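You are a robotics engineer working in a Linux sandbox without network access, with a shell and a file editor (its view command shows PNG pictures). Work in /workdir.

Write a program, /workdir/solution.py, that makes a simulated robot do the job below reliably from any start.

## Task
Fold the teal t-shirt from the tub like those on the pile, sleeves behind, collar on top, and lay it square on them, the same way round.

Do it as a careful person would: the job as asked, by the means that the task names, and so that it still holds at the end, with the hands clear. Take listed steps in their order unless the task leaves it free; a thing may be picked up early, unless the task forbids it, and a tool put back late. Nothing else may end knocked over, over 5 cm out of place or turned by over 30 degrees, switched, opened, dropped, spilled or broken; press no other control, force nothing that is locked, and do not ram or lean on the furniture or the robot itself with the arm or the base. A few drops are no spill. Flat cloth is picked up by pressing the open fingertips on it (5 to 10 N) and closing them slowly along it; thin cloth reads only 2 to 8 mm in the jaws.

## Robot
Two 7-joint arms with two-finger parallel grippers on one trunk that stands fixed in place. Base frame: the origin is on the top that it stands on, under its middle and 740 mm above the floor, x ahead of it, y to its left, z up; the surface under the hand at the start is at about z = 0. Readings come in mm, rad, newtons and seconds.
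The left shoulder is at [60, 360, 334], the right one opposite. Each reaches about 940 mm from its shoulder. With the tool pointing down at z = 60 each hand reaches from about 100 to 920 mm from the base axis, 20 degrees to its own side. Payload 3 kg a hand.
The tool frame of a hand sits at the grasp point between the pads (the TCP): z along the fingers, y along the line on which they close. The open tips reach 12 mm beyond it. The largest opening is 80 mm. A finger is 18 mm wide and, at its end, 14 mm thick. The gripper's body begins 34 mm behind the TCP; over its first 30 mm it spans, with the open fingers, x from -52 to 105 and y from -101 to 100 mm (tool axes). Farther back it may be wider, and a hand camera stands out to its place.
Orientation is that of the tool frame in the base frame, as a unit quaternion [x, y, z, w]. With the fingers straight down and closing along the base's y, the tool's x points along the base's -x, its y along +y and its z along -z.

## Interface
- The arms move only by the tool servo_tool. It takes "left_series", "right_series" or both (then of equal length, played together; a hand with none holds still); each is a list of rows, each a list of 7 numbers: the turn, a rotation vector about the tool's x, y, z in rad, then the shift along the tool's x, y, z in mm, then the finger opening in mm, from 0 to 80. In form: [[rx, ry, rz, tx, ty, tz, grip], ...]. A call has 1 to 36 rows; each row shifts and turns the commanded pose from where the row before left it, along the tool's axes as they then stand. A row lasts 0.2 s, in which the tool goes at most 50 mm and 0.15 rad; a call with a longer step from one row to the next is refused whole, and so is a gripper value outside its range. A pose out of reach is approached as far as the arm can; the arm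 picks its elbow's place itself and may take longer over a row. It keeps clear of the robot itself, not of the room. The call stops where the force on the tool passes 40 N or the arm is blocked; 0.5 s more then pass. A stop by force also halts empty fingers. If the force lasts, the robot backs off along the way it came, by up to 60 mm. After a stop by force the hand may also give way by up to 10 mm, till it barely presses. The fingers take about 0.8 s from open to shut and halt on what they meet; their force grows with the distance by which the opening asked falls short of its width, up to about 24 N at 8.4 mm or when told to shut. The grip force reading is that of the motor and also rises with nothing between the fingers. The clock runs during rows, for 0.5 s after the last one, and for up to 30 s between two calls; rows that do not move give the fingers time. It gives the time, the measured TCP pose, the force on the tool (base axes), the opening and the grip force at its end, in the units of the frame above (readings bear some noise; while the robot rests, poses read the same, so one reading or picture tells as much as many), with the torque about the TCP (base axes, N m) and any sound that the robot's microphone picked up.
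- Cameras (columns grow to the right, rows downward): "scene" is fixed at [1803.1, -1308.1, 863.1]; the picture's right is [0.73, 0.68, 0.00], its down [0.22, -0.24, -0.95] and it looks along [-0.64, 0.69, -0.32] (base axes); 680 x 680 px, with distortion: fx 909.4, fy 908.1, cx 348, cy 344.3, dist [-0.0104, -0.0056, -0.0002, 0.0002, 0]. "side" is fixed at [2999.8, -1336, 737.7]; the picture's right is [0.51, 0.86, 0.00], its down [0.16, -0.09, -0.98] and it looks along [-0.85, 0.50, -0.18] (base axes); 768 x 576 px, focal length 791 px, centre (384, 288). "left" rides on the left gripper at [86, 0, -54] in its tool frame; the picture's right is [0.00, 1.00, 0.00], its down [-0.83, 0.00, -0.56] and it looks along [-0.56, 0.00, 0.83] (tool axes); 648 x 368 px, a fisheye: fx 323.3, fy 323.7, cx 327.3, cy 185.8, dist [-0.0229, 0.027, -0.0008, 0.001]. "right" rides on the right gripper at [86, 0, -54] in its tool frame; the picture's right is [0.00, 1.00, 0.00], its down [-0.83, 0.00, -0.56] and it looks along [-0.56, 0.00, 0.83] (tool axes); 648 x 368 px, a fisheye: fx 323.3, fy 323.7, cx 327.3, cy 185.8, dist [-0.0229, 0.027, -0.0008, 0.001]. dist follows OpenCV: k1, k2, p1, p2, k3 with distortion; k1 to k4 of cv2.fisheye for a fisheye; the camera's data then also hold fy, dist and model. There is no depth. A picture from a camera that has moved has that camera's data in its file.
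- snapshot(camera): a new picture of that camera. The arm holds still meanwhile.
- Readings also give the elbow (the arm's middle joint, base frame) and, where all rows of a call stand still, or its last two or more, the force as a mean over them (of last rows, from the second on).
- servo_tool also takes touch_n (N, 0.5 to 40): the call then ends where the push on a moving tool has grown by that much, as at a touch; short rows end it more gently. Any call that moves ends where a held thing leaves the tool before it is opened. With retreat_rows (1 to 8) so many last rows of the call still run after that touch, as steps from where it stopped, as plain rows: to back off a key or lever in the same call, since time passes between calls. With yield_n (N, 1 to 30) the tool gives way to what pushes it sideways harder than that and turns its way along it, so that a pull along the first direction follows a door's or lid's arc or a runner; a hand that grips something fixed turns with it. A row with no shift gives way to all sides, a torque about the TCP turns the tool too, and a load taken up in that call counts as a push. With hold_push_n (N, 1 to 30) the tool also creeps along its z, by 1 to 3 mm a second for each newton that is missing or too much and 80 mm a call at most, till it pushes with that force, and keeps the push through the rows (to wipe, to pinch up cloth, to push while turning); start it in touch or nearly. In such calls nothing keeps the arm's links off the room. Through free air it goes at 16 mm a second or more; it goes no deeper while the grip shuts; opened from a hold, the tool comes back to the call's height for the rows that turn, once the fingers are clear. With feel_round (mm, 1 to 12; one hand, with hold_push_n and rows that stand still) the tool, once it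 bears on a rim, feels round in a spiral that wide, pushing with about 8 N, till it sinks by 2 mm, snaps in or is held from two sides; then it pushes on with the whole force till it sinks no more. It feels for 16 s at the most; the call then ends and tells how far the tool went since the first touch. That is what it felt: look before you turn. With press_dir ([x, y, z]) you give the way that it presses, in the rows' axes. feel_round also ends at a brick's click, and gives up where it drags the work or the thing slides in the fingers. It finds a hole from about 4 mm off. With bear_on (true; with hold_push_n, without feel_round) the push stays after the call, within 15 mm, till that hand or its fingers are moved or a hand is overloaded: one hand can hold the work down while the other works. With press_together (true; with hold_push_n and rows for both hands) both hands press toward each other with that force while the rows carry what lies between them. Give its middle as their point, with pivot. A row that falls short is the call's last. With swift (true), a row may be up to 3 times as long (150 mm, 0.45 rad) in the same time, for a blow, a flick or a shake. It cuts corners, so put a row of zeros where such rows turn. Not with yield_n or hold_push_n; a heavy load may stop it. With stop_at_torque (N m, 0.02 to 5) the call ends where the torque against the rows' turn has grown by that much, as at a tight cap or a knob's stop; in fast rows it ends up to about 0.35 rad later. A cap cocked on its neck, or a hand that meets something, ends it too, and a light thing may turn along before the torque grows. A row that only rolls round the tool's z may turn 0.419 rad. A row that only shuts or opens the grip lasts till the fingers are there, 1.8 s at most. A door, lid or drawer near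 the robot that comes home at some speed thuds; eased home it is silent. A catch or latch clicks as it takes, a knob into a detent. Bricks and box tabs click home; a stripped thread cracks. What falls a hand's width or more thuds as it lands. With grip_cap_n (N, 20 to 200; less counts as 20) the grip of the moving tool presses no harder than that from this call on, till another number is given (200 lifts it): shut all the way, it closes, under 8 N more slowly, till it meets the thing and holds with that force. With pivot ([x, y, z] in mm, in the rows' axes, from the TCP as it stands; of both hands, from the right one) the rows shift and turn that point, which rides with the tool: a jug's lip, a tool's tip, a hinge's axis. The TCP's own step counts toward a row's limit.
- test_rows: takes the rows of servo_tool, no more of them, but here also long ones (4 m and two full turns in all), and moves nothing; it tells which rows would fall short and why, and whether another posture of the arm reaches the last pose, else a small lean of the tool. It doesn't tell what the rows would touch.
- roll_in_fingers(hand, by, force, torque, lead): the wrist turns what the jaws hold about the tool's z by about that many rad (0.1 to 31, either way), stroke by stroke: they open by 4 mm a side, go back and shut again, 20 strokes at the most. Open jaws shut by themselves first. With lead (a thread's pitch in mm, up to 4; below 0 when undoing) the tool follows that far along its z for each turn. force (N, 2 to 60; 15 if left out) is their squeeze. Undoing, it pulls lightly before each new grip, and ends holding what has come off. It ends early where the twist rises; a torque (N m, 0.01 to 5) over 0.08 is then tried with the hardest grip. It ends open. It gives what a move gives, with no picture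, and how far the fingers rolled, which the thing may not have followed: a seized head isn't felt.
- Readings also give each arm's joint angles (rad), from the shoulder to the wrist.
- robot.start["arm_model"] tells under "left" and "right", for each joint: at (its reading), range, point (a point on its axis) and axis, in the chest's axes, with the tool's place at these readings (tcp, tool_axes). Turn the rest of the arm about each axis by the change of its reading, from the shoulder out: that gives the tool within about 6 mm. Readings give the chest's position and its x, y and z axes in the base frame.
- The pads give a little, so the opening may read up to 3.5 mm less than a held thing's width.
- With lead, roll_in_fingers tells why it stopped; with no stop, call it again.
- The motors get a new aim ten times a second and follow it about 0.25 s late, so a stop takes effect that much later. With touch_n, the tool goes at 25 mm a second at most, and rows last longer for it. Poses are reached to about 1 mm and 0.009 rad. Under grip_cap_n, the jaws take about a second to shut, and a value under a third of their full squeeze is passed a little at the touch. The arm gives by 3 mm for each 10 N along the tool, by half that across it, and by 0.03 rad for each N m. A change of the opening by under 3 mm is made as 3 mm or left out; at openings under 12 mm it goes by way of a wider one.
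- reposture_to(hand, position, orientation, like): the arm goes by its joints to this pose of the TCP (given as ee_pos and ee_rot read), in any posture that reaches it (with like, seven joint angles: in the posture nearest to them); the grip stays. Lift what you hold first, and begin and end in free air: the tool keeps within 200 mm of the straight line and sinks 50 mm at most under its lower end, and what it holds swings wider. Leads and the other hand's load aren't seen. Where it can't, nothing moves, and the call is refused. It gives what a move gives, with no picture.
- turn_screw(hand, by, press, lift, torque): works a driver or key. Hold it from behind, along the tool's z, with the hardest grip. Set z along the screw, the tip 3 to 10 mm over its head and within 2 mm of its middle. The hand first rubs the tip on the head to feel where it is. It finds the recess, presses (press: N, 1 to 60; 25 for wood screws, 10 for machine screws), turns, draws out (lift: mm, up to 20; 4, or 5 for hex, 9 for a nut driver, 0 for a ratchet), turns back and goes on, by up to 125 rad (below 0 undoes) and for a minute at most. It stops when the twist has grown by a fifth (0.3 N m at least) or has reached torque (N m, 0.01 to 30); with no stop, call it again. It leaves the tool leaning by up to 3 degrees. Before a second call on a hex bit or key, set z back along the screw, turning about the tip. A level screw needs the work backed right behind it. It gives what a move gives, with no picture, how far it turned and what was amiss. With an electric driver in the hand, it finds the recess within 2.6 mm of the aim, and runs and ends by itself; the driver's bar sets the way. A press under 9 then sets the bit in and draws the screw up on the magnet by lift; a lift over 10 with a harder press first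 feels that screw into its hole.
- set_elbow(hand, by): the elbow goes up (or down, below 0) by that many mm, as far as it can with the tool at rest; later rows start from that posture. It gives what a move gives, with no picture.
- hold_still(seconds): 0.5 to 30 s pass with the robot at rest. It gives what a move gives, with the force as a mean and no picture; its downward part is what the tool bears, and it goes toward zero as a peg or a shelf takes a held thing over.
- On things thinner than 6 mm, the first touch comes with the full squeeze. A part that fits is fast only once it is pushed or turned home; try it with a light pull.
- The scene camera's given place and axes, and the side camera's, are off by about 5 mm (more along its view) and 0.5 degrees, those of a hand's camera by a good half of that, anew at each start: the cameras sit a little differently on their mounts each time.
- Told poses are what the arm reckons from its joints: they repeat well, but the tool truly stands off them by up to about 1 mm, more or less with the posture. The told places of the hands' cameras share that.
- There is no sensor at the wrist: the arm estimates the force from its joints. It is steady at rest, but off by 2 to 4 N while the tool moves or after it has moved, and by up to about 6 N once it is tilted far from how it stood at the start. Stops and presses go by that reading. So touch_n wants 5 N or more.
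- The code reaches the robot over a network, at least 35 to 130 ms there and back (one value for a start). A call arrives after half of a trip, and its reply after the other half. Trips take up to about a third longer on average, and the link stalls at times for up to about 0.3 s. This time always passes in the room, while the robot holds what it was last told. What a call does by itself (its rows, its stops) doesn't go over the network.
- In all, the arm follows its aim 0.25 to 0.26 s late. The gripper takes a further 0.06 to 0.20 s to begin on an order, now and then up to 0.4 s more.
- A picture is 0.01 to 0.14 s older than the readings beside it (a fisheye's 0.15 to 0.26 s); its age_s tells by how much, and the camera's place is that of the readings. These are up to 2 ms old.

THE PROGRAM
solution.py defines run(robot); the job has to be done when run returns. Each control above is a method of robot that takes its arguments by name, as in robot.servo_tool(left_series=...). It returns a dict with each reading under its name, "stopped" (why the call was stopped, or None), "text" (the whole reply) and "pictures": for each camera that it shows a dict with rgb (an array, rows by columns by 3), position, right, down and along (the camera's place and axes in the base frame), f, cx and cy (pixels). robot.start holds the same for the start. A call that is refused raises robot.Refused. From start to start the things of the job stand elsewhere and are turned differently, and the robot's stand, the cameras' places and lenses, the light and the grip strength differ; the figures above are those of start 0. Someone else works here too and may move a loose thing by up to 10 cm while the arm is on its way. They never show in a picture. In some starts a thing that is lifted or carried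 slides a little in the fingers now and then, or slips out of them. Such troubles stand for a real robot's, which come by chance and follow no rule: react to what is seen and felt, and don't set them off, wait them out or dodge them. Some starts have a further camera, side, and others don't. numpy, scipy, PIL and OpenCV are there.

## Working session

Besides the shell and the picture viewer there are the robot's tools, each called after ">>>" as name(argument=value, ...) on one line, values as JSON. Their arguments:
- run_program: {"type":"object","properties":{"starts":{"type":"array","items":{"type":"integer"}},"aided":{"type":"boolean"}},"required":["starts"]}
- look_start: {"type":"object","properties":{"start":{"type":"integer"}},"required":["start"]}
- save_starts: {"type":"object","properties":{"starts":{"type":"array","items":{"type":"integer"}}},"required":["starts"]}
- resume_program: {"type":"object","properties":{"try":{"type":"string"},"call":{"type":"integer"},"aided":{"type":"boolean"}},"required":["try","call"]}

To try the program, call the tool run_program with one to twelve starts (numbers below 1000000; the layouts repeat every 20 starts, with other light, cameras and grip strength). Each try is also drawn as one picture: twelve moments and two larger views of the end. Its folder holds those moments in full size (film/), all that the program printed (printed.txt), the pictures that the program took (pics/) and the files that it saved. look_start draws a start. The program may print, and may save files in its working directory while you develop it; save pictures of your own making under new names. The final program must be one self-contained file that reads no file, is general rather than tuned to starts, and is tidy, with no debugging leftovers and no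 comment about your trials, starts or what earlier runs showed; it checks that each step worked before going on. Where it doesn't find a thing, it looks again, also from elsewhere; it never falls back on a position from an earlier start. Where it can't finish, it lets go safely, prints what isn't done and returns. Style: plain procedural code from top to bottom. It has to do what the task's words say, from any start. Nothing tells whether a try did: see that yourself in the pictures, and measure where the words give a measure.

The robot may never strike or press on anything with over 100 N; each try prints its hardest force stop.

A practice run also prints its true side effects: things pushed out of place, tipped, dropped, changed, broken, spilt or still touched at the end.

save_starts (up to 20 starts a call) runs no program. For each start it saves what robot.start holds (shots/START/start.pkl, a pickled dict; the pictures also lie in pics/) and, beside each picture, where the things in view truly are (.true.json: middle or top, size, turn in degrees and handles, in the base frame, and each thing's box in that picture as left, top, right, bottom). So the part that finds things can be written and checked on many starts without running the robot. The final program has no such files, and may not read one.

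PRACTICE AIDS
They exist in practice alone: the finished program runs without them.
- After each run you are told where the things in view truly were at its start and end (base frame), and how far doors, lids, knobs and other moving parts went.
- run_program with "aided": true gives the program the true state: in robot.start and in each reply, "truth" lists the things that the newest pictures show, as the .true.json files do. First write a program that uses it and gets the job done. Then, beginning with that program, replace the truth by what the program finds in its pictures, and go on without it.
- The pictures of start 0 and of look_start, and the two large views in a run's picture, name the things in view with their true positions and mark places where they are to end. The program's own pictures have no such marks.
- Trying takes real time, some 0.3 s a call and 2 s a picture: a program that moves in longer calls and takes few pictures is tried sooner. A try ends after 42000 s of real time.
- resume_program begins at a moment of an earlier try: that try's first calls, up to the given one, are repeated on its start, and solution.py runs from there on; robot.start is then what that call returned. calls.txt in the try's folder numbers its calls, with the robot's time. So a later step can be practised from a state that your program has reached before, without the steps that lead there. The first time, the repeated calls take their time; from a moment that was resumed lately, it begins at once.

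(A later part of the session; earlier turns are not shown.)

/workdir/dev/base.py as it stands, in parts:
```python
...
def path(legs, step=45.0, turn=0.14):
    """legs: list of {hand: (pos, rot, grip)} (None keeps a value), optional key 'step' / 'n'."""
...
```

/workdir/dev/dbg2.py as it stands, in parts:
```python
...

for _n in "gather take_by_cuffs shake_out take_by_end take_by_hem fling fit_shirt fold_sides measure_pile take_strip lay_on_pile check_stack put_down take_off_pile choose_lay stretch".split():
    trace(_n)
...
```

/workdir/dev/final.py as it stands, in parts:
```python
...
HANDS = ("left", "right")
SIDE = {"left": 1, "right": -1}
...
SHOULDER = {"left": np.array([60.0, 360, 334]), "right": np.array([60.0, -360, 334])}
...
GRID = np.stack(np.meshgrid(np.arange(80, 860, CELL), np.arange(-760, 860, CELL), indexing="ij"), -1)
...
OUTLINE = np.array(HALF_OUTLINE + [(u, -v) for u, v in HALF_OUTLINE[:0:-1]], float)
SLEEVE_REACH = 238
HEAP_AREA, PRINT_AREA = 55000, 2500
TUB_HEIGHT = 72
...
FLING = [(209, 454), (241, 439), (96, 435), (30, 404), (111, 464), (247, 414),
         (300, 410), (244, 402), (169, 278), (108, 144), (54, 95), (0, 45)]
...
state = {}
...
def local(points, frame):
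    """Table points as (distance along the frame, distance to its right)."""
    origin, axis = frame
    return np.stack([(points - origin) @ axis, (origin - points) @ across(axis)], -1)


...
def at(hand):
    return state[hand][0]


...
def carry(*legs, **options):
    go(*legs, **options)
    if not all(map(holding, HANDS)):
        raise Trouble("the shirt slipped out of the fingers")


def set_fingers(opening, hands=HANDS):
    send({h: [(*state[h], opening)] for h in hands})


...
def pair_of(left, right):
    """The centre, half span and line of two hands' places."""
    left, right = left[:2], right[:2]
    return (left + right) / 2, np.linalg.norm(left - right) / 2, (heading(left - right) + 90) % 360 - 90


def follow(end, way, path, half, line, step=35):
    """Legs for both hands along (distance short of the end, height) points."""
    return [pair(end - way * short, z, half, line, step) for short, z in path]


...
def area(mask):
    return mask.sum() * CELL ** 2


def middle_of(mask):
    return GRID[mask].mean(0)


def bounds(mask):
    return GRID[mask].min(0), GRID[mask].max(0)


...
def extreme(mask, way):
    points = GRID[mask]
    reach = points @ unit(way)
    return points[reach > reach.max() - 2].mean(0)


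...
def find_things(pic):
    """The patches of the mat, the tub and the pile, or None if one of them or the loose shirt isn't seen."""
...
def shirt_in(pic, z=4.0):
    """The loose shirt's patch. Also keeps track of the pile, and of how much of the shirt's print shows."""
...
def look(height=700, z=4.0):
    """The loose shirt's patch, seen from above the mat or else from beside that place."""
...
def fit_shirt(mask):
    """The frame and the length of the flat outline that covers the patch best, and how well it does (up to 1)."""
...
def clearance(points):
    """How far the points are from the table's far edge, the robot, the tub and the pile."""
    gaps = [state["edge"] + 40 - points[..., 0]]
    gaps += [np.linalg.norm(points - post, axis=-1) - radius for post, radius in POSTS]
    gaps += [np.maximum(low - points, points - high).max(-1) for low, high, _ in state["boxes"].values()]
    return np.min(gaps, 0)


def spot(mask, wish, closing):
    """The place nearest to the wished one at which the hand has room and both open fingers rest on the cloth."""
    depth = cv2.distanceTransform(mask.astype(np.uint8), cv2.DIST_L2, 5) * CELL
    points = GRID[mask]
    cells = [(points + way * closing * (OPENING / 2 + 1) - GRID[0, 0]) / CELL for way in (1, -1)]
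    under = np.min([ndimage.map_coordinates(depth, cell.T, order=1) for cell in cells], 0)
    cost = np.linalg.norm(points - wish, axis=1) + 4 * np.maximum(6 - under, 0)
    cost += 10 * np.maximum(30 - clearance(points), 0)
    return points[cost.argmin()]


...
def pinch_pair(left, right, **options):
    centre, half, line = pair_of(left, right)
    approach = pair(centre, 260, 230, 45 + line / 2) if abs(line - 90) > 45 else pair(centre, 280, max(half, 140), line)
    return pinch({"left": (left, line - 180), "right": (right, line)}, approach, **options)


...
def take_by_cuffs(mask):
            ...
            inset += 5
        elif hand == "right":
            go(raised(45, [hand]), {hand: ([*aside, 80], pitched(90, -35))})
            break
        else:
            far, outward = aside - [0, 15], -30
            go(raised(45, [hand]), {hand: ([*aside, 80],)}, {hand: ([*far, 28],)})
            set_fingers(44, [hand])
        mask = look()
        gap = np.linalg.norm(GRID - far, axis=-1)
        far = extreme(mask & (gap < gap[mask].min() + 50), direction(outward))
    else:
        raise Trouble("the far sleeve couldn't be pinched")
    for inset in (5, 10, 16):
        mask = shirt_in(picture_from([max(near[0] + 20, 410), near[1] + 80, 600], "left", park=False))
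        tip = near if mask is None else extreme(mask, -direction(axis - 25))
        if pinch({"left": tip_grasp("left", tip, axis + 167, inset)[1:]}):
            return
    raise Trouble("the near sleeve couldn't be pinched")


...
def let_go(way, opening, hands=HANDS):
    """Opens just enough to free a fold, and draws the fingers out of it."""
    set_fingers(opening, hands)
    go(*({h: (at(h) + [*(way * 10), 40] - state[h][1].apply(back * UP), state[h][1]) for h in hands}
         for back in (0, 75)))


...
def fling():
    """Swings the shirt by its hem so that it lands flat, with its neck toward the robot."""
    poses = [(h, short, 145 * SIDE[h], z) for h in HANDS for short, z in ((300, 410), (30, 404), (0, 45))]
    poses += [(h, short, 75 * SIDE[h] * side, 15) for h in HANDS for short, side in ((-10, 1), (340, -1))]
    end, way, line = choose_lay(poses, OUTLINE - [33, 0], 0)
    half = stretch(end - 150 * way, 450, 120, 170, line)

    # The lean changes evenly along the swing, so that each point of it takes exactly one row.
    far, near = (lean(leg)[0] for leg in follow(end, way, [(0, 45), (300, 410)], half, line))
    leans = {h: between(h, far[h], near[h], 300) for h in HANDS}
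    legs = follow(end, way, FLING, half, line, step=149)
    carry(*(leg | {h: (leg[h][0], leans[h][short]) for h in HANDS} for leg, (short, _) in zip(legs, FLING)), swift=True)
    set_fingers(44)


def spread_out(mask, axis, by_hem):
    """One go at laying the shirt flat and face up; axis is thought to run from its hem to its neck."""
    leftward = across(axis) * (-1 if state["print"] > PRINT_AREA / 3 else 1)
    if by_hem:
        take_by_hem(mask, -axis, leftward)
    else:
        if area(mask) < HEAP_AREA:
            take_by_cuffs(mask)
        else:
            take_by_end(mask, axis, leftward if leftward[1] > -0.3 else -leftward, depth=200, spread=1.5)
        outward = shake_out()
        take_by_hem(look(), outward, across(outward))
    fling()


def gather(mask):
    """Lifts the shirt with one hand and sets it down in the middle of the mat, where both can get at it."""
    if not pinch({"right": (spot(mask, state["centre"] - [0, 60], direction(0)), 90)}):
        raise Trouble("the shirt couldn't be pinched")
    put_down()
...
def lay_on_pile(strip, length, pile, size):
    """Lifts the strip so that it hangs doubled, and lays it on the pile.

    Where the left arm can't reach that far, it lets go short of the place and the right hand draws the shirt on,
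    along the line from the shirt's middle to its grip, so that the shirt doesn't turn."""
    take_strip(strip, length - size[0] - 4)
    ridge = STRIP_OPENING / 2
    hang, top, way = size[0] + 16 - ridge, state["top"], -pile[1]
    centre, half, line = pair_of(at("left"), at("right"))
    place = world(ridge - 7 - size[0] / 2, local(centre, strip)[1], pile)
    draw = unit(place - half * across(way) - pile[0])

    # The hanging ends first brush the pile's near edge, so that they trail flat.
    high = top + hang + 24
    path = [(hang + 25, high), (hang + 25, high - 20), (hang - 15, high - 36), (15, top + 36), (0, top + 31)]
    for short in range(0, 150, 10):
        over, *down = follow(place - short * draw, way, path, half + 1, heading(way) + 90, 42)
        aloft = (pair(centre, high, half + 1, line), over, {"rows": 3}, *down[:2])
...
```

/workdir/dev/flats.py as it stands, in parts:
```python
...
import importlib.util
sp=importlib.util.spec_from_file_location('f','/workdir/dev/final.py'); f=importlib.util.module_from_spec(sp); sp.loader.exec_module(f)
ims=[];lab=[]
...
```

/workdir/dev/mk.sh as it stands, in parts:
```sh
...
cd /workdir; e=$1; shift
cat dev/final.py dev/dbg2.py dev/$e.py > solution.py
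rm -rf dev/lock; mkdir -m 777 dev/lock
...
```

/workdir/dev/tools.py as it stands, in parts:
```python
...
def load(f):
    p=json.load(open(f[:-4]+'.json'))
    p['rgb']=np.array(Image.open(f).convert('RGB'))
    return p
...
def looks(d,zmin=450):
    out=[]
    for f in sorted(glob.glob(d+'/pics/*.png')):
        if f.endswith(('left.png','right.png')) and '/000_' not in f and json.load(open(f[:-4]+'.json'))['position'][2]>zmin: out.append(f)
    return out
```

View /tmp/m.png

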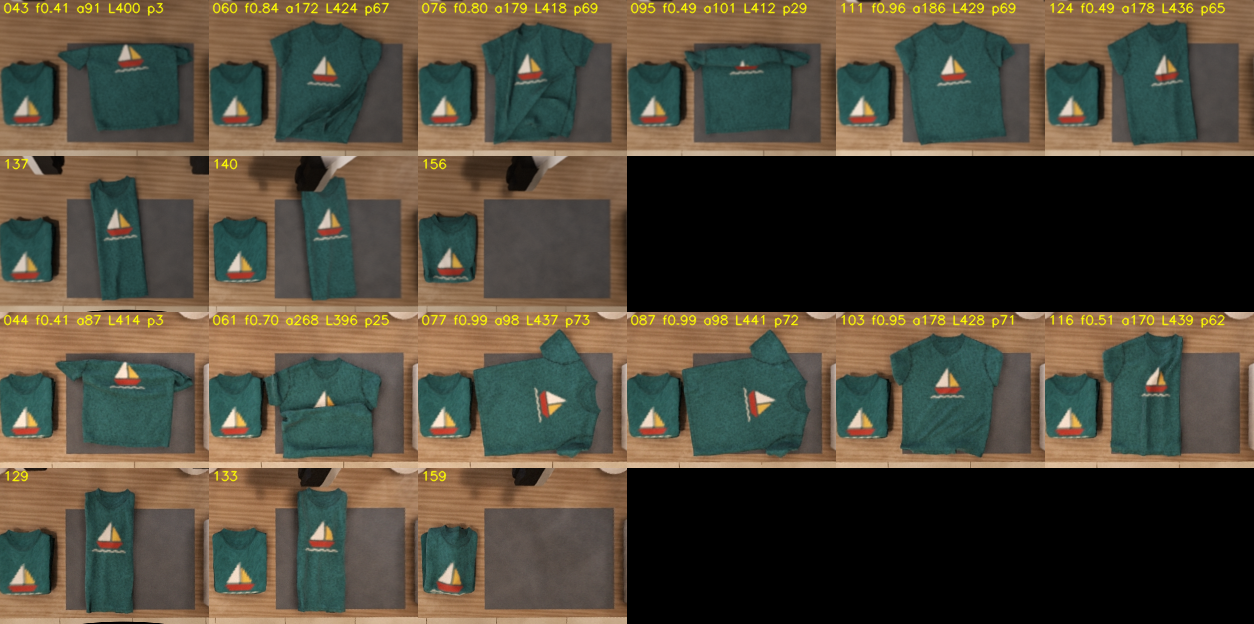

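```bash
cd /workdir && python3 - <<'E'
s=open('dev/final.py').read()
def rep(a,b):
    global s
    assert s.count(a)==1,(s.count(a),a)
    s=s.replace(a,b)
rep("SLEEVE_REACH = 238\n","FULL_LENGTH, SLEEVE_REACH = 425, 238\n")
rep('''    cost += 10 * np.maximum(30 - clearance(points), 0)
''','''    cost += 10 * np.maximum(30 - clearance(points), 0)
    cost += sum(3 * np.maximum(285 - np.linalg.norm(points - SHOULDER[h][:2], axis=1), 0) for h in HANDS)
''')
rep('''for leg, (short, _) in zip(legs, FLING)), swift=True)
    set_fingers(44)
''','''for leg, (short, _) in zip(legs, FLING)), swift=True)
    set_fingers(44)
    state["flung"] = (end, way)


def pull_straight(mask, end, way):
    """Draws a crosswise pleat out of a shirt that landed short, by its shoulders and then by its hem."""
    for outward, lane in ((-way, 115), (way, 135)):
        reach, aside = np.moveaxis(local(GRID, (middle_of(mask), way)), -1, 0)
        pull = FULL_LENGTH + 10 - np.ptp(reach[mask & (abs(aside) < 70)])
        edges = [mask & (abs(aside + lane * SIDE[h]) < 6) for h in HANDS]
        if not 32 < pull < 170 or not all(edge.any() for edge in edges):
            break
        places = [spot(mask, extreme(edge, outward) - 26 * outward, way) for edge in edges]
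        if outward is way:
            pull = min(pull, (end + 15 * way - np.mean(places, 0)) @ way)
        if pull > 15 and pinch_pair(*places):
            centre, half, line = pair_of(at("left"), at("right"))
            carry(*follow(centre + pull * outward, outward, [(0.6 * pull, 45), (0, 26)], half + 2, line, step=20))
            let_go(outward, 44)
            mask = look()
    return mask
''')
rep('''            mask = look()
            frame, length, fit = fit_shirt(mask)
''','''            mask = look()
            if "flung" in state:
                mask = pull_straight(mask, *state.pop("flung"))
            frame, length, fit = fit_shirt(mask)
''')
rep("local(centre, strip)[1], pile)","local(centre, strip)[1] - 4, pile)")
open('dev/final.py','w').write(s)
d=open('dev/dbg2.py').read().replace('"gather take_by_cuffs','"pull_straight gather take_by_cuffs'); open('dev/dbg2.py','w').write(d)
E
python3 - <<'E'
import sys,glob,os,json; sys.path.insert(0,'/workdir/dev')
import numpy as np, final as F
from tools import load, looks
d='/workdir/runs/041_start365/pics/'
mat,tub,pile=F.find_things(load(d+'004_right.png'))
print(F.bounds(mat),F.bounds(tub),F.bounds(pile),F.area(pile))
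# length along the lay of every flat-looking state in clean runs
for run in ('031','034','041'):
  for t in sorted(glob.glob(f'/workdir/runs/{run}_*')):
    s=int(t.split('start')[-1]); T=json.load(open(f'/workdir/shots/{s%20}/pics/000_scene.true.json'))['things']
    x,y=[q for q in T if q['name'].startswith('folded')][0]['centre'][:2]
    F.state.update({'boxes':{'pile':(np.array([x-108,y-90]),np.array([x+108,y+90]),42)},'top':42,'pile area':43500,'edge':x+182})
    fs=[f for f in looks(t,600) if f.endswith('right.png') and 55<int(os.path.basename(f)[:3])<80]
    for f in fs:
        m=F.shirt_in(load(f))
        if F.area(m)<120000: continue
        fr,L,fit=F.fit_shirt(m)
        if fit<0.75: continue
        r,a=np.moveaxis(F.local(F.GRID,(F.middle_of(m),-fr[1])),-1,0)
        print(s,'%d/%d/%.2f'%(np.ptp(r[m&(abs(a)<70)]),L,fit),end=' | '); break
E
```

```text
(array([264., -88.]), array([610., 356.])) (array([282., 396.]), array([608., 678.])) (array([ 328., -328.]), array([ 552., -138.])) 40112.0
320 430/424/0.96 | 321 427/424/0.84 | 322 420/419/0.94 | 323 430/424/0.97 | 324 435/427/0.95 | 325 432/431/0.96 | 326 429/422/0.95 | 331 426/422/0.91 | 332 438/436/0.95 | 334 422/419/0.92 | 336 432/434/0.90 | 337 413/410/0.92 | 343 418/418/0.95 | 346 433/427/0.95 | 347 435/432/0.94 | 348 430/427/0.94 | 349 430/431/0.94 | 350 437/431/0.97 | 351 421/422/0.95 | 353 427/428/0.95 | 355 427/425/0.94 | 356 421/420/0.91 | 358 414/415/0.90 | 359 416/417/0.97 | 360 436/434/0.98 | 362 424/424/0.97 | 363 429/428/0.93 | 365 393/391/0.80 | 366 426/424/0.95 | 371 428/428/0.99 | 372 422/418/0.94 | 373 417/415/0.91 | 374 430/430/0.95 | 376 418/416/0.92 | 377 428/425/0.97 | 378 430/417/0.90 | 
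```

```bash
cd /workdir; cmp solution.py dev/final_041.py && echo same; awk 'length>120' dev/final.py | wc -l; diff dev/final_041.py dev/final.py; wc -l dev/final.py
```

```text
same
0
41c41
< SLEEVE_REACH = 238
---
> FULL_LENGTH, SLEEVE_REACH = 425, 238
517a518
>     cost += sum(3 * np.maximum(285 - np.linalg.norm(points - SHOULDER[h][:2], axis=1), 0) for h in HANDS)
709a711,730
>     state["flung"] = (end, way)
> 
> 
> def pull_straight(mask, end, way):
>     """Draws a crosswise pleat out of a shirt that landed short, by its shoulders and then by its hem."""
>     for outward, lane in ((-way, 115), (way, 135)):
>         reach, aside = np.moveaxis(local(GRID, (middle_of(mask), way)), -1, 0)
>         pull = FULL_LENGTH + 10 - np.ptp(reach[mask & (abs(aside) < 70)])
>         edges = [mask & (abs(aside + lane * SIDE[h]) < 6) for h in HANDS]
>         if not 32 < pull < 170 or not all(edge.any() for edge in edges):
>             break
>         places = [spot(mask, extreme(edge, outward) - 26 * outward, way) for edge in edges]
>         if outward is way:
>             pull = min(pull, (end + 15 * way - np.mean(places, 0)) @ way)
>         if pull > 15 and pinch_pair(*places):
>             centre, half, line = pair_of(at("left"), at("right"))
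>             carry(*follow(centre + pull * outward, outward, [(0.6 * pull, 45), (0, 26)], half + 2, line, step=20))
>             let_go(outward, 44)
>             mask = look()
>     return mask
818c839
<     place = world(ridge - 7 - size[0] / 2, local(centre, strip)[1], pile)
---
>     place = world(ridge - 7 - size[0] / 2, local(centre, strip)[1] - 4, pile)
915a937,938
>             if "flung" in state:
>                 mask = pull_straight(mask, *state.pop("flung"))
971 dev/final.py
```

```bash
cd /workdir; cat dev/final.py
```

```text
"""Folds the loose t-shirt like those on the pile and lays it on them.

The shirt is lifted by its cuffs and laid out, flung flat by its hem, and folded under along both sides.
The strip is then lifted by its middle, so that it hangs doubled, and laid on the pile.
Lengths are in mm and angles in degrees. A frame is an origin and the direction from hem to neck.
"""
from contextlib import suppress

import cv2
import numpy as np
from scipy import ndimage
from scipy.spatial.transform import Rotation as Rot

HANDS = ("left", "right")
SIDE = {"left": 1, "right": -1}
OTHER = {"left": "right", "right": "left"}
UP = np.array([0.0, 0, 1])
DOWN = Rot.from_quat([0, 1, 0, 0])

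# The robot's shape: shoulders, upright posts (place, radius), links, and balls that enclose an arm.
SHOULDER = {"left": np.array([60.0, 360, 334]), "right": np.array([60.0, -360, 334])}
POSTS = [(SHOULDER["left"][:2], 90), (SHOULDER["right"][:2], 90), (np.zeros(2), 65)]
UPPER_ARM, FOREARM, WRIST_NEAR, WRIST_FAR = 326.6, 392.8, 255, 700
BALL_RADII = np.array([80, 80, 80, 68, 32, 32, 57, 88, 52, 52, 43, 43, 34.0])

# The gripper's shape, in tool axes.
CAMERA_AT = np.array([86.0, 0, -54])
HAND_BALLS = np.array([[0, 60, -70], [0, -60, -70], [80, 0, -55.0]])
BODY = np.array([[x, y, -34.0] for x in (-52, 0, 45) for y in (-100, -50, 0, 50, 100)]
                + [[x, y, z] for x, z in ((75, -34.0), (105, -34.0), (105, -64.0)) for y in (-30, 0, 30)])
BACK = np.array([[-52.0, y, z] for y in (-100, -50, 0, 50, 100) for z in (-34, -80, -125)])

# Pictures are turned into maps of the table on this grid.
CELL = 2.0
GRID = np.stack(np.meshgrid(np.arange(80, 860, CELL), np.arange(-760, 860, CELL), indexing="ij"), -1)

# The flat shirt's outline as (distance from the hem, distance from the midline).
TOP_EDGE = [(406, 0), (408, 25), (419, 46), (401, 70), (372, 145), (345, 190)]
HALF_OUTLINE = TOP_EDGE + [(255, 185), (240, 165), (0, 160)]
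OUTLINE = np.array(HALF_OUTLINE + [(u, -v) for u, v in HALF_OUTLINE[:0:-1]], float)
FULL_LENGTH, SLEEVE_REACH = 425, 238
HEAP_AREA, PRINT_AREA = 55000, 2500
TUB_HEIGHT = 72

# The hands' path for the fling, one point a row: (distance short of its end, height).
FLING = [(209, 454), (241, 439), (96, 435), (30, 404), (111, 464), (247, 414),
         (300, 410), (244, 402), (169, 278), (108, 144), (54, 95), (0, 45)]

# Distances from the midline at which the cloth is pinched. The second side fold ends up wider than the first.
HEM_LANE, SHOULDER_LANE, STRIP_LANE = 74, {1: 81, -1: 73}, 44

# The wider the fingers open, the more layers they pinch up.
OPENING, STRIP_OPENING, COLLAR_OPENINGS, FOUR_LAYERS = 40, 62, (30, 36, 44), 5.6

# How far the hands lean apart to pinch the strip, and to carry it: leaning further swings its folded sides inward.
PINCH_SPLAY, CARRY_SPLAY = 16, 20

MARGINS, MOST_STRAIN = (25, 55, 85, 120), 25
MOST_JUT, MOST_EXCESS = 28, 34
PILE_EYE = 520
MOST_ROUNDS, LAST_RESTART, LAST_ROUND = 12, 480, 680

state = {}


class Trouble(Exception):
    """A step did not work."""


class NoRoom(Trouble):
    """The arms can't make a move."""


# ---------------------------------------------------------------- geometry

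def unit(v):
    return np.asarray(v, float) / (np.linalg.norm(v, axis=-1, keepdims=True) + 1e-9)


def across(v):
    """The direction a quarter turn to the left of v."""
    return np.array([-v[1], v[0]])


def heading(v):
    return np.degrees(np.arctan2(v[1], v[0]))


def direction(angle):
    return np.array([np.cos(np.radians(angle)), np.sin(np.radians(angle))])


def local(points, frame):
    """Table points as (distance along the frame, distance to its right)."""
    origin, axis = frame
    return np.stack([(points - origin) @ axis, (origin - points) @ across(axis)], -1)


def world(u, v, frame):
    origin, axis = frame
    return origin + u * axis - v * across(axis)


def upright(yaw):
    """Fingers down, closing along heading yaw + 90, with the camera at heading yaw + 180."""
    return Rot.from_euler("z", yaw, degrees=True) * DOWN


def pitched(yaw, pitch):
    """Upright, with the fingertips swung toward the camera's side."""
    return upright(yaw) * Rot.from_euler("y", pitch, degrees=True)


def yaw_of(hand, rot):
    """The yaw of an orientation without its lean, within half a turn of the hand's usual one."""
    quat = (rot * DOWN.inv()).as_quat()
    usual = -70 * SIDE[hand]
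    return (np.degrees(2 * np.arctan2(quat[2], quat[3])) - usual + 180) % 360 - 180 + usual


def between(hand, first, last, count):
    """count + 1 orientations from first to last, turning the way round that the wrist allows."""
    yaws = [yaw_of(hand, rot) for rot in (first, last)]
    tilts = [(rot * upright(yaw).inv()).as_rotvec() for rot, yaw in zip((first, last), yaws)]
    return Rot.from_rotvec(np.linspace(*tilts, count + 1)) * upright(np.linspace(*yaws, count + 1)[:, None])


# ---------------------------------------------------------------- postures

def arm_balls(hand, pos, rots):
    """For each orientation, the centres of the balls round the arm and the distance from shoulder to wrist."""
    axes = rots.as_matrix().reshape(-1, 3, 3)
    axis = axes[:, :, 2]
    shoulder, top = SHOULDER[hand], pos - 207 * axis
    inward = unit(shoulder - top - ((shoulder - top) * axis).sum(1, keepdims=True) * axis)
    wrist = top + 88 * inward
    span = np.linalg.norm(wrist - shoulder, axis=1, keepdims=True)
    ahead = (wrist - shoulder) / span
    foot = np.minimum((span ** 2 + UPPER_ARM ** 2 - FOREARM ** 2) / (2 * span), UPPER_ARM)
    height = np.sqrt(np.maximum(UPPER_ARM ** 2 - foot ** 2, 0))
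    elbow = shoulder + foot * ahead + height * unit(UP - ahead[:, 2:] * ahead)
    balls = [shoulder + (elbow - shoulder) * t for t in (0, 0.5, 1)]
    balls += [elbow + (wrist - elbow) * t + bulge * np.cross(axis, inward)
              for t, bulge in ((0.3, 0), (0.6, 70), (0.8, 70), (1, 70), (1, 0))]
    balls += [top + d * axis for d in (-30, 50)] + [pos + axes @ centre for centre in HAND_BALLS]
    return np.stack(balls, 1), span[:, 0]


def strain(pos, rots, span):
    """How far each orientation is from being easy to reach and clear of the table and the things on it."""
    cost = np.maximum(WRIST_NEAR - span, 0) + 2 * np.maximum(span - WRIST_FAR, 0)
    points = pos + np.einsum("nij,kj->nki", rots.as_matrix().reshape(-1, 3, 3), BODY)
    cost += 3 * np.maximum(16 - points[..., 2], 0).max(1)
    for low, high, top in state["boxes"].values():
        depth = np.minimum((points[..., :2] - low).min(-1), (high - points[..., :2]).min(-1))
        cost += 3 * np.maximum(np.minimum(depth + 15, top + 10 - points[..., 2]), 0).max(1)
    for post, radius in POSTS:
        cost += 3 * np.maximum(radius + 10 - np.linalg.norm(points[..., :2] - post, axis=-1), 0).max(1)
    return cost


def crowding(pos, rots, balls, other_pos, other_rot, other_balls, margin):
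    """How far each of one arm's orientations is from being clear of the other arm."""
    gaps = np.linalg.norm(balls[:, :, None] - other_balls, axis=-1) - BALL_RADII[:, None] - BALL_RADII
    depth = margin - gaps.min((1, 2))
    mine, other = rots.as_matrix().reshape(-1, 3, 3), other_rot.as_matrix().reshape(-1, 3, 3)
    for shift, a, b in ((pos - other_pos, mine, other), (other_pos - pos, other, mine)):
        points = (shift + BACK @ a.transpose(0, 2, 1)) @ b
        inside = np.minimum(points - [-56, -102, -130], [105, 102, -20] - points).min(-1)
        depth = np.maximum(depth, 5 * inside.max(1))
    return np.maximum(depth, 0)


def lean(places, margin=MARGINS[0], level=False, splay=0):
    """The least leaning orientations that suit {hand: (position, yaw or fixed orientation)}, and their strain.

    margin is the room to leave between the arms; level keeps both fingertips equally high;
    splay is a wished lean toward the camera's side."""
    steps = np.arange(-48, 49, 4.0)
    pitch, roll = (a.ravel() for a in np.meshgrid(steps, [0.0] if level else steps[2:-2]))
    tilts = Rot.from_rotvec(np.c_[roll, pitch, 0 * roll], degrees=True)
    leaning = (0.02 if splay else 0.01) * (pitch + splay) ** 2 + 0.01 * roll ** 2
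    arms, costs = {}, {}
    for hand in HANDS:
        pos, aim = np.asarray(places[hand][0], float), places[hand][1]
        fixed = isinstance(aim, Rot)
        rots = Rot.concatenate([aim]) if fixed else upright(aim) * tilts
        balls, span = arm_balls(hand, pos, rots)
        arms[hand] = (pos, rots, balls)
        costs[hand] = np.zeros(1) if fixed else leaning + strain(pos, rots, span)
    best = {hand: int(costs[hand].argmin()) for hand in HANDS}
    for hand, weight in (("left", 0.15), ("right", 1), ("left", 1), ("right", 1)):
        (pos, rots, balls), chosen = arms[OTHER[hand]], best[OTHER[hand]]
        crowds = crowding(*arms[hand], pos, rots[chosen], balls[chosen], margin)
        best[hand] = int((costs[hand] + weight * crowds).argmin())
        crowd = crowds[best[hand]]
        if not crowd and weight == 1:
            break
    return {h: arms[h][1][best[h]] for h in HANDS}, crowd + sum(costs[h][best[h]] for h in HANDS)


# ---------------------------------------------------------------- moving

def note(reply):
    """Keeps the robot's readings and each hand's pose."""
    state["reply"] = reply
    for hand in HANDS:
        state[hand] = (np.array(reply[hand + "_ee_pos"], float), Rot.from_quat(reply[hand + "_ee_rot"]))
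    return reply


def at(hand):
    return state[hand][0]


def width(hand):
    return state["reply"][hand + "_grip_width"]


def holding(hand):
    return state["grip"][hand] == 0 and 1 < width(hand) < 22


def rows_of(hand, track):
    """The rows that lead the hand through a list of (position, orientation, opening)."""
    rows, (pos, rot) = [], state[hand]
    for to_pos, to_rot, grip in track:
        turn, shift = (rot.inv() * to_rot).as_rotvec(), rot.inv().apply(to_pos - pos)
        rows.append([*turn.tolist(), *shift.tolist(), float(grip)])
        pos, rot = to_pos, to_rot
    return rows


def send(tracks, **options):
    """Plays the hands' tracks to their end or to an awaited touch; returns False if the arms block each other."""
    rows = {hand: rows_of(hand, track) for hand, track in tracks.items()}
    state["grip"].update({hand: track[-1][2] for hand, track in tracks.items()})
    for i in range(0, max(map(len, rows.values())), 36):
        reply = note(state["robot"].servo_tool(**{h + "_series": rows[h][i:i + 36] for h in rows}, **options))
        if "near the other arm" in (reply["stopped"] or ""):
            return False
        if reply["stopped"] and "touch_n" in options:
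            break
        if reply["stopped"]:
            raise Trouble("a move " + reply["stopped"])
        if any("out of reach" in key for key in reply):
            raise Trouble("a move fell short")
    return True


def tracks_of(legs, margin):
    """Each leg maps hands to (position, yaw or orientation, opening); None or nothing keeps a value.

    A leg may also give the longest "step" of a row, its least number of "rows", "level" and "splay"."""
    now = {h: (*state[h], state["grip"][h]) for h in HANDS}
    tracks = {h: [] for h in HANDS if any(h in leg for leg in legs)}
    for leg in legs:
        goal, count, step = {}, leg.get("rows", 1), leg.get("step", 47)
        for h in HANDS:
            pos, aim, grip = (*leg.get(h, ()), None, None, None)[:3]
            if aim is None:
                aim = now[h][1] if pos is None else yaw_of(h, now[h][1])
            goal[h] = [now[h][0] if pos is None else np.array(pos, float), aim, now[h][2] if grip is None else grip]
        for h, rot in lean(goal, margin, leg.get("level", False), leg.get("splay", 0))[0].items():
            goal[h][1] = rot
        for h in tracks:
            rots = between(h, now[h][1], goal[h][1], 12)
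            turn = 12 * (rots[:-1].inv() * rots[1:]).magnitude().max()
            count = max(count, np.linalg.norm(goal[h][0] - now[h][0]) / step, turn / (0.42 if step > 50 else 0.14))
        count = int(np.ceil(count))
        for h in tracks:
            rots, line = between(h, now[h][1], goal[h][1], count), np.linspace(now[h][0], goal[h][0], count + 1)
            tracks[h] += [(line[k], rots[k], goal[h][2]) for k in range(1, count + 1)]
        now = goal
    return tracks


def in_reach(tracks):
    samples = {h: track[::-((len(track) + 35) // 36)][::-1] for h, track in tracks.items()}
    reply = state["robot"].test_rows(**{h + "_series": rows_of(h, track) for h, track in samples.items()})
    return not any("fall short" in key for key in reply)


def go(*legs, **options):
    """Moves along the legs, with the arms leaning further apart if need be."""
    for margin in MARGINS:
        tracks = tracks_of(legs, margin)
        if in_reach(tracks) and send(tracks, **options):
            return
    raise NoRoom("a move was out of the arms' reach")


def carry(*legs, **options):
    go(*legs, **options)
    if not all(map(holding, HANDS)):
        raise Trouble("the shirt slipped out of the fingers")


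def set_fingers(opening, hands=HANDS):
    send({h: [(*state[h], opening)] for h in hands})


def parked(hand):
    return {hand: ([380, 480 * SIDE[hand], 420], -90 * SIDE[hand], 80)}


def raised(by, hands=HANDS):
    return {h: (at(h) + by * UP,) for h in hands}


def pair(centre, z, half, line=90, step=47):
    """A leg that sets the hands side by side, cameras outward; line is the heading from the right to the left."""
    return {h: ([*(centre + SIDE[h] * half * direction(line)), z], line - 90 - 90 * SIDE[h])
            for h in HANDS} | {"step": step}


def pair_of(left, right):
    """The centre, half span and line of two hands' places."""
    left, right = left[:2], right[:2]
    return (left + right) / 2, np.linalg.norm(left - right) / 2, (heading(left - right) + 90) % 360 - 90


def follow(end, way, path, half, line, step=35):
    """Legs for both hands along (distance short of the end, height) points."""
    return [pair(end - way * short, z, half, line, step) for short, z in path]


def untangle():
    """Legs that lift the hands off the table and bring them side by side."""
    legs = [{h: ([*at(h)[:2], max(at(h)[2], 130)],) for h in HANDS}] if min(at(h)[2] for h in HANDS) < 125 else []
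    centre, _, line = pair_of(at("left"), at("right"))
    if abs(line - 90) > 45:
        legs += [pair(centre, 260, 230, 45 + line / 2), pair(np.array([430, centre[1] / 2]), 330, 280)]
    return legs


# ---------------------------------------------------------------- seeing

def picture_from(eye, hand="right", park=True):
    """A picture that looks down from eye; park first takes the other hand out of the view."""
    rot = pitched(180, 24)
    leg = {hand: (np.asarray(eye, float) - rot.apply(CAMERA_AT), rot, 80)}
    go(*(untangle() + [leg | parked(OTHER[hand])] if park else [leg]), {"rows": 2})
    return state["robot"].snapshot(camera=hand)["pictures"][hand]


def top_view(pic, z):
    """A hand camera's picture as a map of the level z, and where that map isn't hidden by the fingers."""
< truncated lines 349-665 >
... till it is taut; returns a half span just short of that."""
    carry(raised(60), pair(centre, z, min(least, pair_of(at("left"), at("right"))[1]), line))
    carry(pair(centre, z, most, line, step=6), touch_n=5)
    return pair_of(at("left"), at("right"))[1] - 4


def shake_out():
    """Shakes the held shirt and lays it down toward the robot; returns the way in which its free end lies."""
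    poses = [(h, short, aside * SIDE[h], z) for h in HANDS
             for short, aside, z in ((320, 200, 330), (0, 200, 95), (230, 125, 15))]
    footprint = np.array([(-20, 215), (130, 195), (255, 195), (285, -110), (130, -170), (-20, -215)])
    end, way, line = choose_lay(poses, footprint, 180)
    half = stretch(end - 200 * way, 390, 160, 235, line)
    swings = [(200 + swing, 390) for swing in (80, 80, -50, -80, -80, 50, 80, 80, -50, -80, -80)]
    carry(*follow(end, way, swings, half, line, step=140), swift=True)
    carry(*follow(end, way, [(320, 330), (65, 98), (0, 95)], half, line, step=40))
    set_fingers(44)
    return -way


def take_by_hem(mask, outward, leftward):
    """Takes the hem; where the arms would have to cross for that, first lays it down turned by a quarter."""
    if leftward[1] < -0.3:
        take_by_end(mask, outward, -leftward)
        way = np.array([0, -1.0 if state["centre"][1] > 0 else 1.0])
        end = state["centre"] + [20, 0] + 130 * way
        half = stretch(end - 230 * way, 450, 120, 170, 180)
        carry(*follow(end, way, [(0, 60)], half, 180))
        set_fingers(44)
        mask, outward, leftward = look(), way, direction(0)
    take_by_end(mask, outward, leftward)


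def fling():
    """Swings the shirt by its hem so that it lands flat, with its neck toward the robot."""
    poses = [(h, short, 145 * SIDE[h], z) for h in HANDS for short, z in ((300, 410), (30, 404), (0, 45))]
    poses += [(h, short, 75 * SIDE[h] * side, 15) for h in HANDS for short, side in ((-10, 1), (340, -1))]
    end, way, line = choose_lay(poses, OUTLINE - [33, 0], 0)
    half = stretch(end - 150 * way, 450, 120, 170, line)

    # The lean changes evenly along the swing, so that each point of it takes exactly one row.
    far, near = (lean(leg)[0] for leg in follow(end, way, [(0, 45), (300, 410)], half, line))
    leans = {h: between(h, far[h], near[h], 300) for h in HANDS}
    legs = follow(end, way, FLING, half, line, step=149)
    carry(*(leg | {h: (leg[h][0], leans[h][short]) for h in HANDS} for leg, (short, _) in zip(legs, FLING)), swift=True)
    set_fingers(44)
    state["flung"] = (end, way)


def pull_straight(mask, end, way):
    """Draws a crosswise pleat out of a shirt that landed short, by its shoulders and then by its hem."""
    for outward, lane in ((-way, 115), (way, 135)):
        reach, aside = np.moveaxis(local(GRID, (middle_of(mask), way)), -1, 0)
        pull = FULL_LENGTH + 10 - np.ptp(reach[mask & (abs(aside) < 70)])
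        edges = [mask & (abs(aside + lane * SIDE[h]) < 6) for h in HANDS]
        if not 32 < pull < 170 or not all(edge.any() for edge in edges):
            break
        places = [spot(mask, extreme(edge, outward) - 26 * outward, way) for edge in edges]
        if outward is way:
            pull = min(pull, (end + 15 * way - np.mean(places, 0)) @ way)
        if pull > 15 and pinch_pair(*places):
            centre, half, line = pair_of(at("left"), at("right"))
            carry(*follow(centre + pull * outward, outward, [(0.6 * pull, 45), (0, 26)], half + 2, line, step=20))
            let_go(outward, 44)
            mask = look()
    return mask


def spread_out(mask, axis, by_hem):
    """One go at laying the shirt flat and face up; axis is thought to run from its hem to its neck."""
    leftward = across(axis) * (-1 if state["print"] > PRINT_AREA / 3 else 1)
    if by_hem:
        take_by_hem(mask, -axis, leftward)
    else:
        if area(mask) < HEAP_AREA:
            take_by_cuffs(mask)
        else:
            take_by_end(mask, axis, leftward if leftward[1] > -0.3 else -leftward, depth=200, spread=1.5)
        outward = shake_out()
        take_by_hem(look(), outward, across(outward))
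    fling()


def gather(mask):
    """Lifts the shirt with one hand and sets it down in the middle of the mat, where both can get at it."""
    if not pinch({"right": (spot(mask, state["centre"] - [0, 60], direction(0)), 90)}):
        raise Trouble("the shirt couldn't be pinched")
    put_down()


# ---------------------------------------------------------------- folding

def ready_to_fold(mask, frame, length):
    """Whether the shirt lies face up with its neck toward the robot, and no pleat shortens or narrows it."""
    chest = sum(outer(local(GRID[mask], frame), 200, side) for side in (1, -1))
    return length > 398 and chest > 310 and frame[1][0] < -0.85 and state["print"] > PRINT_AREA


def fold_under(mask, frame, length, side):
    """Lifts one side's fold line till the sleeve hangs free, and lays it back with the side and sleeve beneath."""
    points = local(GRID[mask], frame)
    hem = points[abs(points[:, 1] - side * HEM_LANE) < 24, 0].min(initial=np.inf)
    if abs(hem) > 40:
        raise Trouble("the hem doesn't lie straight")
    far, near = world(hem + 18, side * HEM_LANE, frame), world(length - 44, side * SHOULDER_LANE[side], frame)
    out = -side * across(frame[1])
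    if not pinch_pair(*((far, near) if out[1] > 0 else (near, far))):
        return False
    centre, half, line = pair_of(at("left"), at("right"))
    high = SLEEVE_REACH - SHOULDER_LANE[side] + 28
    carry(*follow(centre, out, [(10, 35), (high - 22, high), (high - 16, high + 3)], half + 2, line), {"rows": 2},
          *follow(centre, out, [(high - 22, high - 26), (15, 36), (0, 30)], half + 2, line, step=25))
    let_go(out, 26)
    return True


def fold_sides(mask, frame, length):
    """Folds both sides under; returns the strip's frame and length."""
    stations = np.arange(30, 370, 10)
    for side in (1, -1):
        if not fold_under(mask, frame, length, side) and not fold_under(look(), frame, length, side):
            raise Trouble("a side's fold line couldn't be pinched")
        mask = look(700 if side > 0 else 560, 8.0)
        points = local(GRID[mask], frame)
        edge = np.array([outer(points, u, side) for u in stations])
        if edge.min() < 55 or edge.max() > 115:
            raise Trouble("a side didn't fold straight")
    slope, offset = np.polyfit(stations, [(outer(points, u, 1) - outer(points, u, -1)) / 2 for u in stations], 1)
    origin = world(0, offset, frame)
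    frame = (origin, unit(world(100, offset + 100 * slope, frame) - origin))
    return frame, local(GRID[mask], frame)[:, 0].max()


def measure_pile():
    """The pile's frame, from its middle toward its collar, and its length and width."""
    patch, mark = look_at_pile(state["top"] - 8)
    centre, _, angle = cv2.minAreaRect(GRID[patch].astype(np.float32))
    sides = [direction(angle + turn) for turn in (0, 90, 180, 270)]
    frame = (np.array(centre), max(sides, key=lambda way: way @ (centre - middle_of(mark))))
    state["boxes"]["pile"] = (*bounds(patch), state["top"])
    return frame, np.ptp(local(GRID[patch], frame), axis=0) + 1


def take_strip(frame, u):
    """Pinches the strip at the distance u from its hem; a hand that lacks room or reads too thin tries further out."""
    options = {"opening": STRIP_OPENING, "push": 10, "splay": PINCH_SPLAY}
    for lane in STRIP_LANE + np.array([0, 2, 4, 8]):
        with suppress(NoRoom):
            if pinch_pair(*(world(u, SIDE[h] * lane, frame) for h in HANDS), **options):
                break
    else:
        raise Trouble("the folded strip couldn't be pinched")
    for hand in HANDS:
        for further in (3, 7):
            if not holding(hand) or width(hand) < FOUR_LAYERS:
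                set_fingers(STRIP_OPENING, [hand])
                place = world(u, SIDE[hand] * (lane + further), frame)
                with suppress(NoRoom):
                    # A press leaves the hand's aim below its reading, so it is first lifted in a move of its own.
                    go({hand: (at(hand) + 32 * UP, state[hand][1])})
                    pinch({hand: (place, yaw_of(hand, state[hand][1]))}, height=50, **options)
        if not holding(hand):
            raise Trouble("the fingers missed the folded strip")


def lay_on_pile(strip, length, pile, size):
    """Lifts the strip so that it hangs doubled, and lays it on the pile.

    Where the left arm can't reach that far, it lets go short of the place and the right hand draws the shirt on,
    along the line from the shirt's middle to its grip, so that the shirt doesn't turn."""
    take_strip(strip, length - size[0] - 4)
    ridge = STRIP_OPENING / 2
    hang, top, way = size[0] + 16 - ridge, state["top"], -pile[1]
    centre, half, line = pair_of(at("left"), at("right"))
    place = world(ridge - 7 - size[0] / 2, local(centre, strip)[1] - 4, pile)
    draw = unit(place - half * across(way) - pile[0])

    # The hanging ends first brush the pile's near edge, so that they trail flat.
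    high = top + hang + 24
    path = [(hang + 25, high), (hang + 25, high - 20), (hang - 15, high - 36), (15, top + 36), (0, top + 31)]
    for short in range(0, 150, 10):
        over, *down = follow(place - short * draw, way, path, half + 1, heading(way) + 90, 42)
        aloft = (pair(centre, high, half + 1, line), over, {"rows": 3}, *down[:2])
        legs = [leg | {"splay": CARRY_SPLAY} for leg in aloft] + [leg | {"splay": PINCH_SPLAY} for leg in down[2:]]
        easy = lean(legs[-1], splay=PINCH_SPLAY)[1] < MOST_STRAIN
        if easy and any(in_reach(tracks_of(legs, margin)) for margin in MARGINS):
            break
    else:
        raise Trouble("the pile is out of the left arm's reach")
    carry(*legs)
    state["on pile"] = True
    if short:
        let_go(way, 32, ["left"])
        go({"right": (at("right") + [*(short * draw), 3], state["right"][1]), "step": 12})
    let_go(way, 32, ["right"] if short else HANDS)
    go(pair(pile[0] + [-40, 100], 300, 140))


def check_stack(pile, size):
    """Checks that the folded shirt lies within the pile's edges, with its print at the far end like theirs."""
    patch, mark = look_at_pile(state["top"] + 10)
    points = local(GRID[patch], pile)
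    jut, excess = (abs(points).max(0) - size / 2).max(), (np.ptp(points, axis=0) - size).max()
    if jut > MOST_JUT or excess > MOST_EXCESS:
        raise Trouble(f"the folded shirt juts out over the pile by {jut:.0f} mm")
    if local(GRID[mark], pile)[:, 0].max() > -30:
        raise Trouble("the folded shirt doesn't cover the pile")


def fold_and_stack(mask, frame, length):
    strip, length = fold_sides(mask, frame, length)
    pile, size = measure_pile()
    if pile[1][0] > -0.7:
        raise Trouble("the pile's collar doesn't face the robot")
    lay_on_pile(strip, length, pile, size)
    check_stack(pile, size)


# ---------------------------------------------------------------- the job

def survey():
    """Finds the mat, the tub and the pile."""
    for eye in ([480, 90, 700], [430, 180, 700], [530, -120, 700]):
        things = find_things(picture_from(eye))
        if things:
            break
    else:
        raise Trouble("the shirt, the tub, the mat and the pile weren't all found")
    mat, tub, pile = things
    (low, high), mat_corner = bounds(tub), bounds(mat)[1]

    # The tub's near wall may lie in shade and be missing from its patch.
    low[1] = np.clip(mat_corner[1] + 18, low[1] - 40, low[1] - 10)
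    state["boxes"]["tub"] = (low, high, TUB_HEIGHT)
    state["edge"] = mat_corner[0]
    state["centre"] = np.array([state["edge"] - 190, (low[1] + bounds(pile)[1][1]) / 2])

    # The pile's height follows from how far its print, which lies a little below its top, shifts between two views.
    state["boxes"]["pile"] = (*bounds(pile), 0)
    views = [(middle_of(look_at_pile(0, aside)[1])[1], at("right")[1]) for aside in (200, -20)]
    shift, baseline = np.subtract(*views)
    state["top"] = PILE_EYE * shift / (shift - baseline) + 3
    state["boxes"]["pile"] = (*bounds(pile), state["top"])
    state["pile area"] = area(pile)


def take_off_pile():
    """Takes a badly folded shirt by the sides of its collar, so that its folds fall open, and lays it on the mat."""
    patch, aside = look_at_pile(state["top"] + 10)[0], GRID[..., 1] - pile_middle()[1]
    lanes = [patch & (abs(aside - 58 * SIDE[h]) < 6) for h in HANDS]
    tips = [extreme(lane, direction(180)) for lane in lanes if lane.any()]
    for opening in COLLAR_OPENINGS:
        if len(tips) == 2 and pinch_pair(*(tip + [opening / 2 + 8, 0] for tip in tips), opening=opening):
            break
    else:
        raise Trouble("the shirt couldn't be taken off the pile again")
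    state["on pile"] = False
    shake_out()


def work():
    """Spreads, folds and stacks the shirt, starting over where a step fails; returns what is left undone.

    stuck counts the rounds in a row that got no hold of the shirt; each time another hold is tried."""
    undone, by_hem, stuck = "the shirt isn't folded", False, 0
    for _ in range(MOST_ROUNDS):
        if state["reply"]["time_s"] > (LAST_RESTART if state["on pile"] else LAST_ROUND):
            break
        try:
            if state["on pile"]:
                take_off_pile()
            mask = look()
            if "flung" in state:
                mask = pull_straight(mask, *state.pop("flung"))
            frame, length, fit = fit_shirt(mask)
            if fit > 0.82 and not stuck and ready_to_fold(mask, frame, length):
                fold_and_stack(mask, frame, length)
                return None
            undone = "the shirt didn't come to lie flat, so it isn't folded"
            by_hem = (fit > 0.9 and not stuck) or (fit > 0.55 and not by_hem)
            if stuck > 1:
                gather(mask)
            else:
                # A rough outline doesn't tell which end is which; a fling leaves the neck toward the robot.
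                spread_out(mask, frame[1] if fit > 0.82 else direction(180), by_hem)
        except Trouble as trouble:
            undone = f"the shirt isn't folded neatly on the pile: {trouble}"
            print("A step failed:", trouble)
            put_down()
        stuck = 0 if state.pop("pinched", False) else stuck + 1
    return undone


def run(robot):
    state.update({"robot": robot, "boxes": {}, "grip": dict.fromkeys(HANDS, 80), "on pile": False})
    note(robot.start)
    try:
        survey()
        undone = work()
    except (Trouble, robot.Refused) as trouble:
        undone = f"the shirt isn't folded neatly on the pile: {trouble}"
    try:
        set_fingers(60)
        go(*untangle(), parked("left") | parked("right"))
    except (Trouble, robot.Refused) as trouble:
        print("The hands couldn't be withdrawn:", trouble)
    print(f"Not done: {undone}" if undone else "The shirt is folded and lies on the pile.")
```

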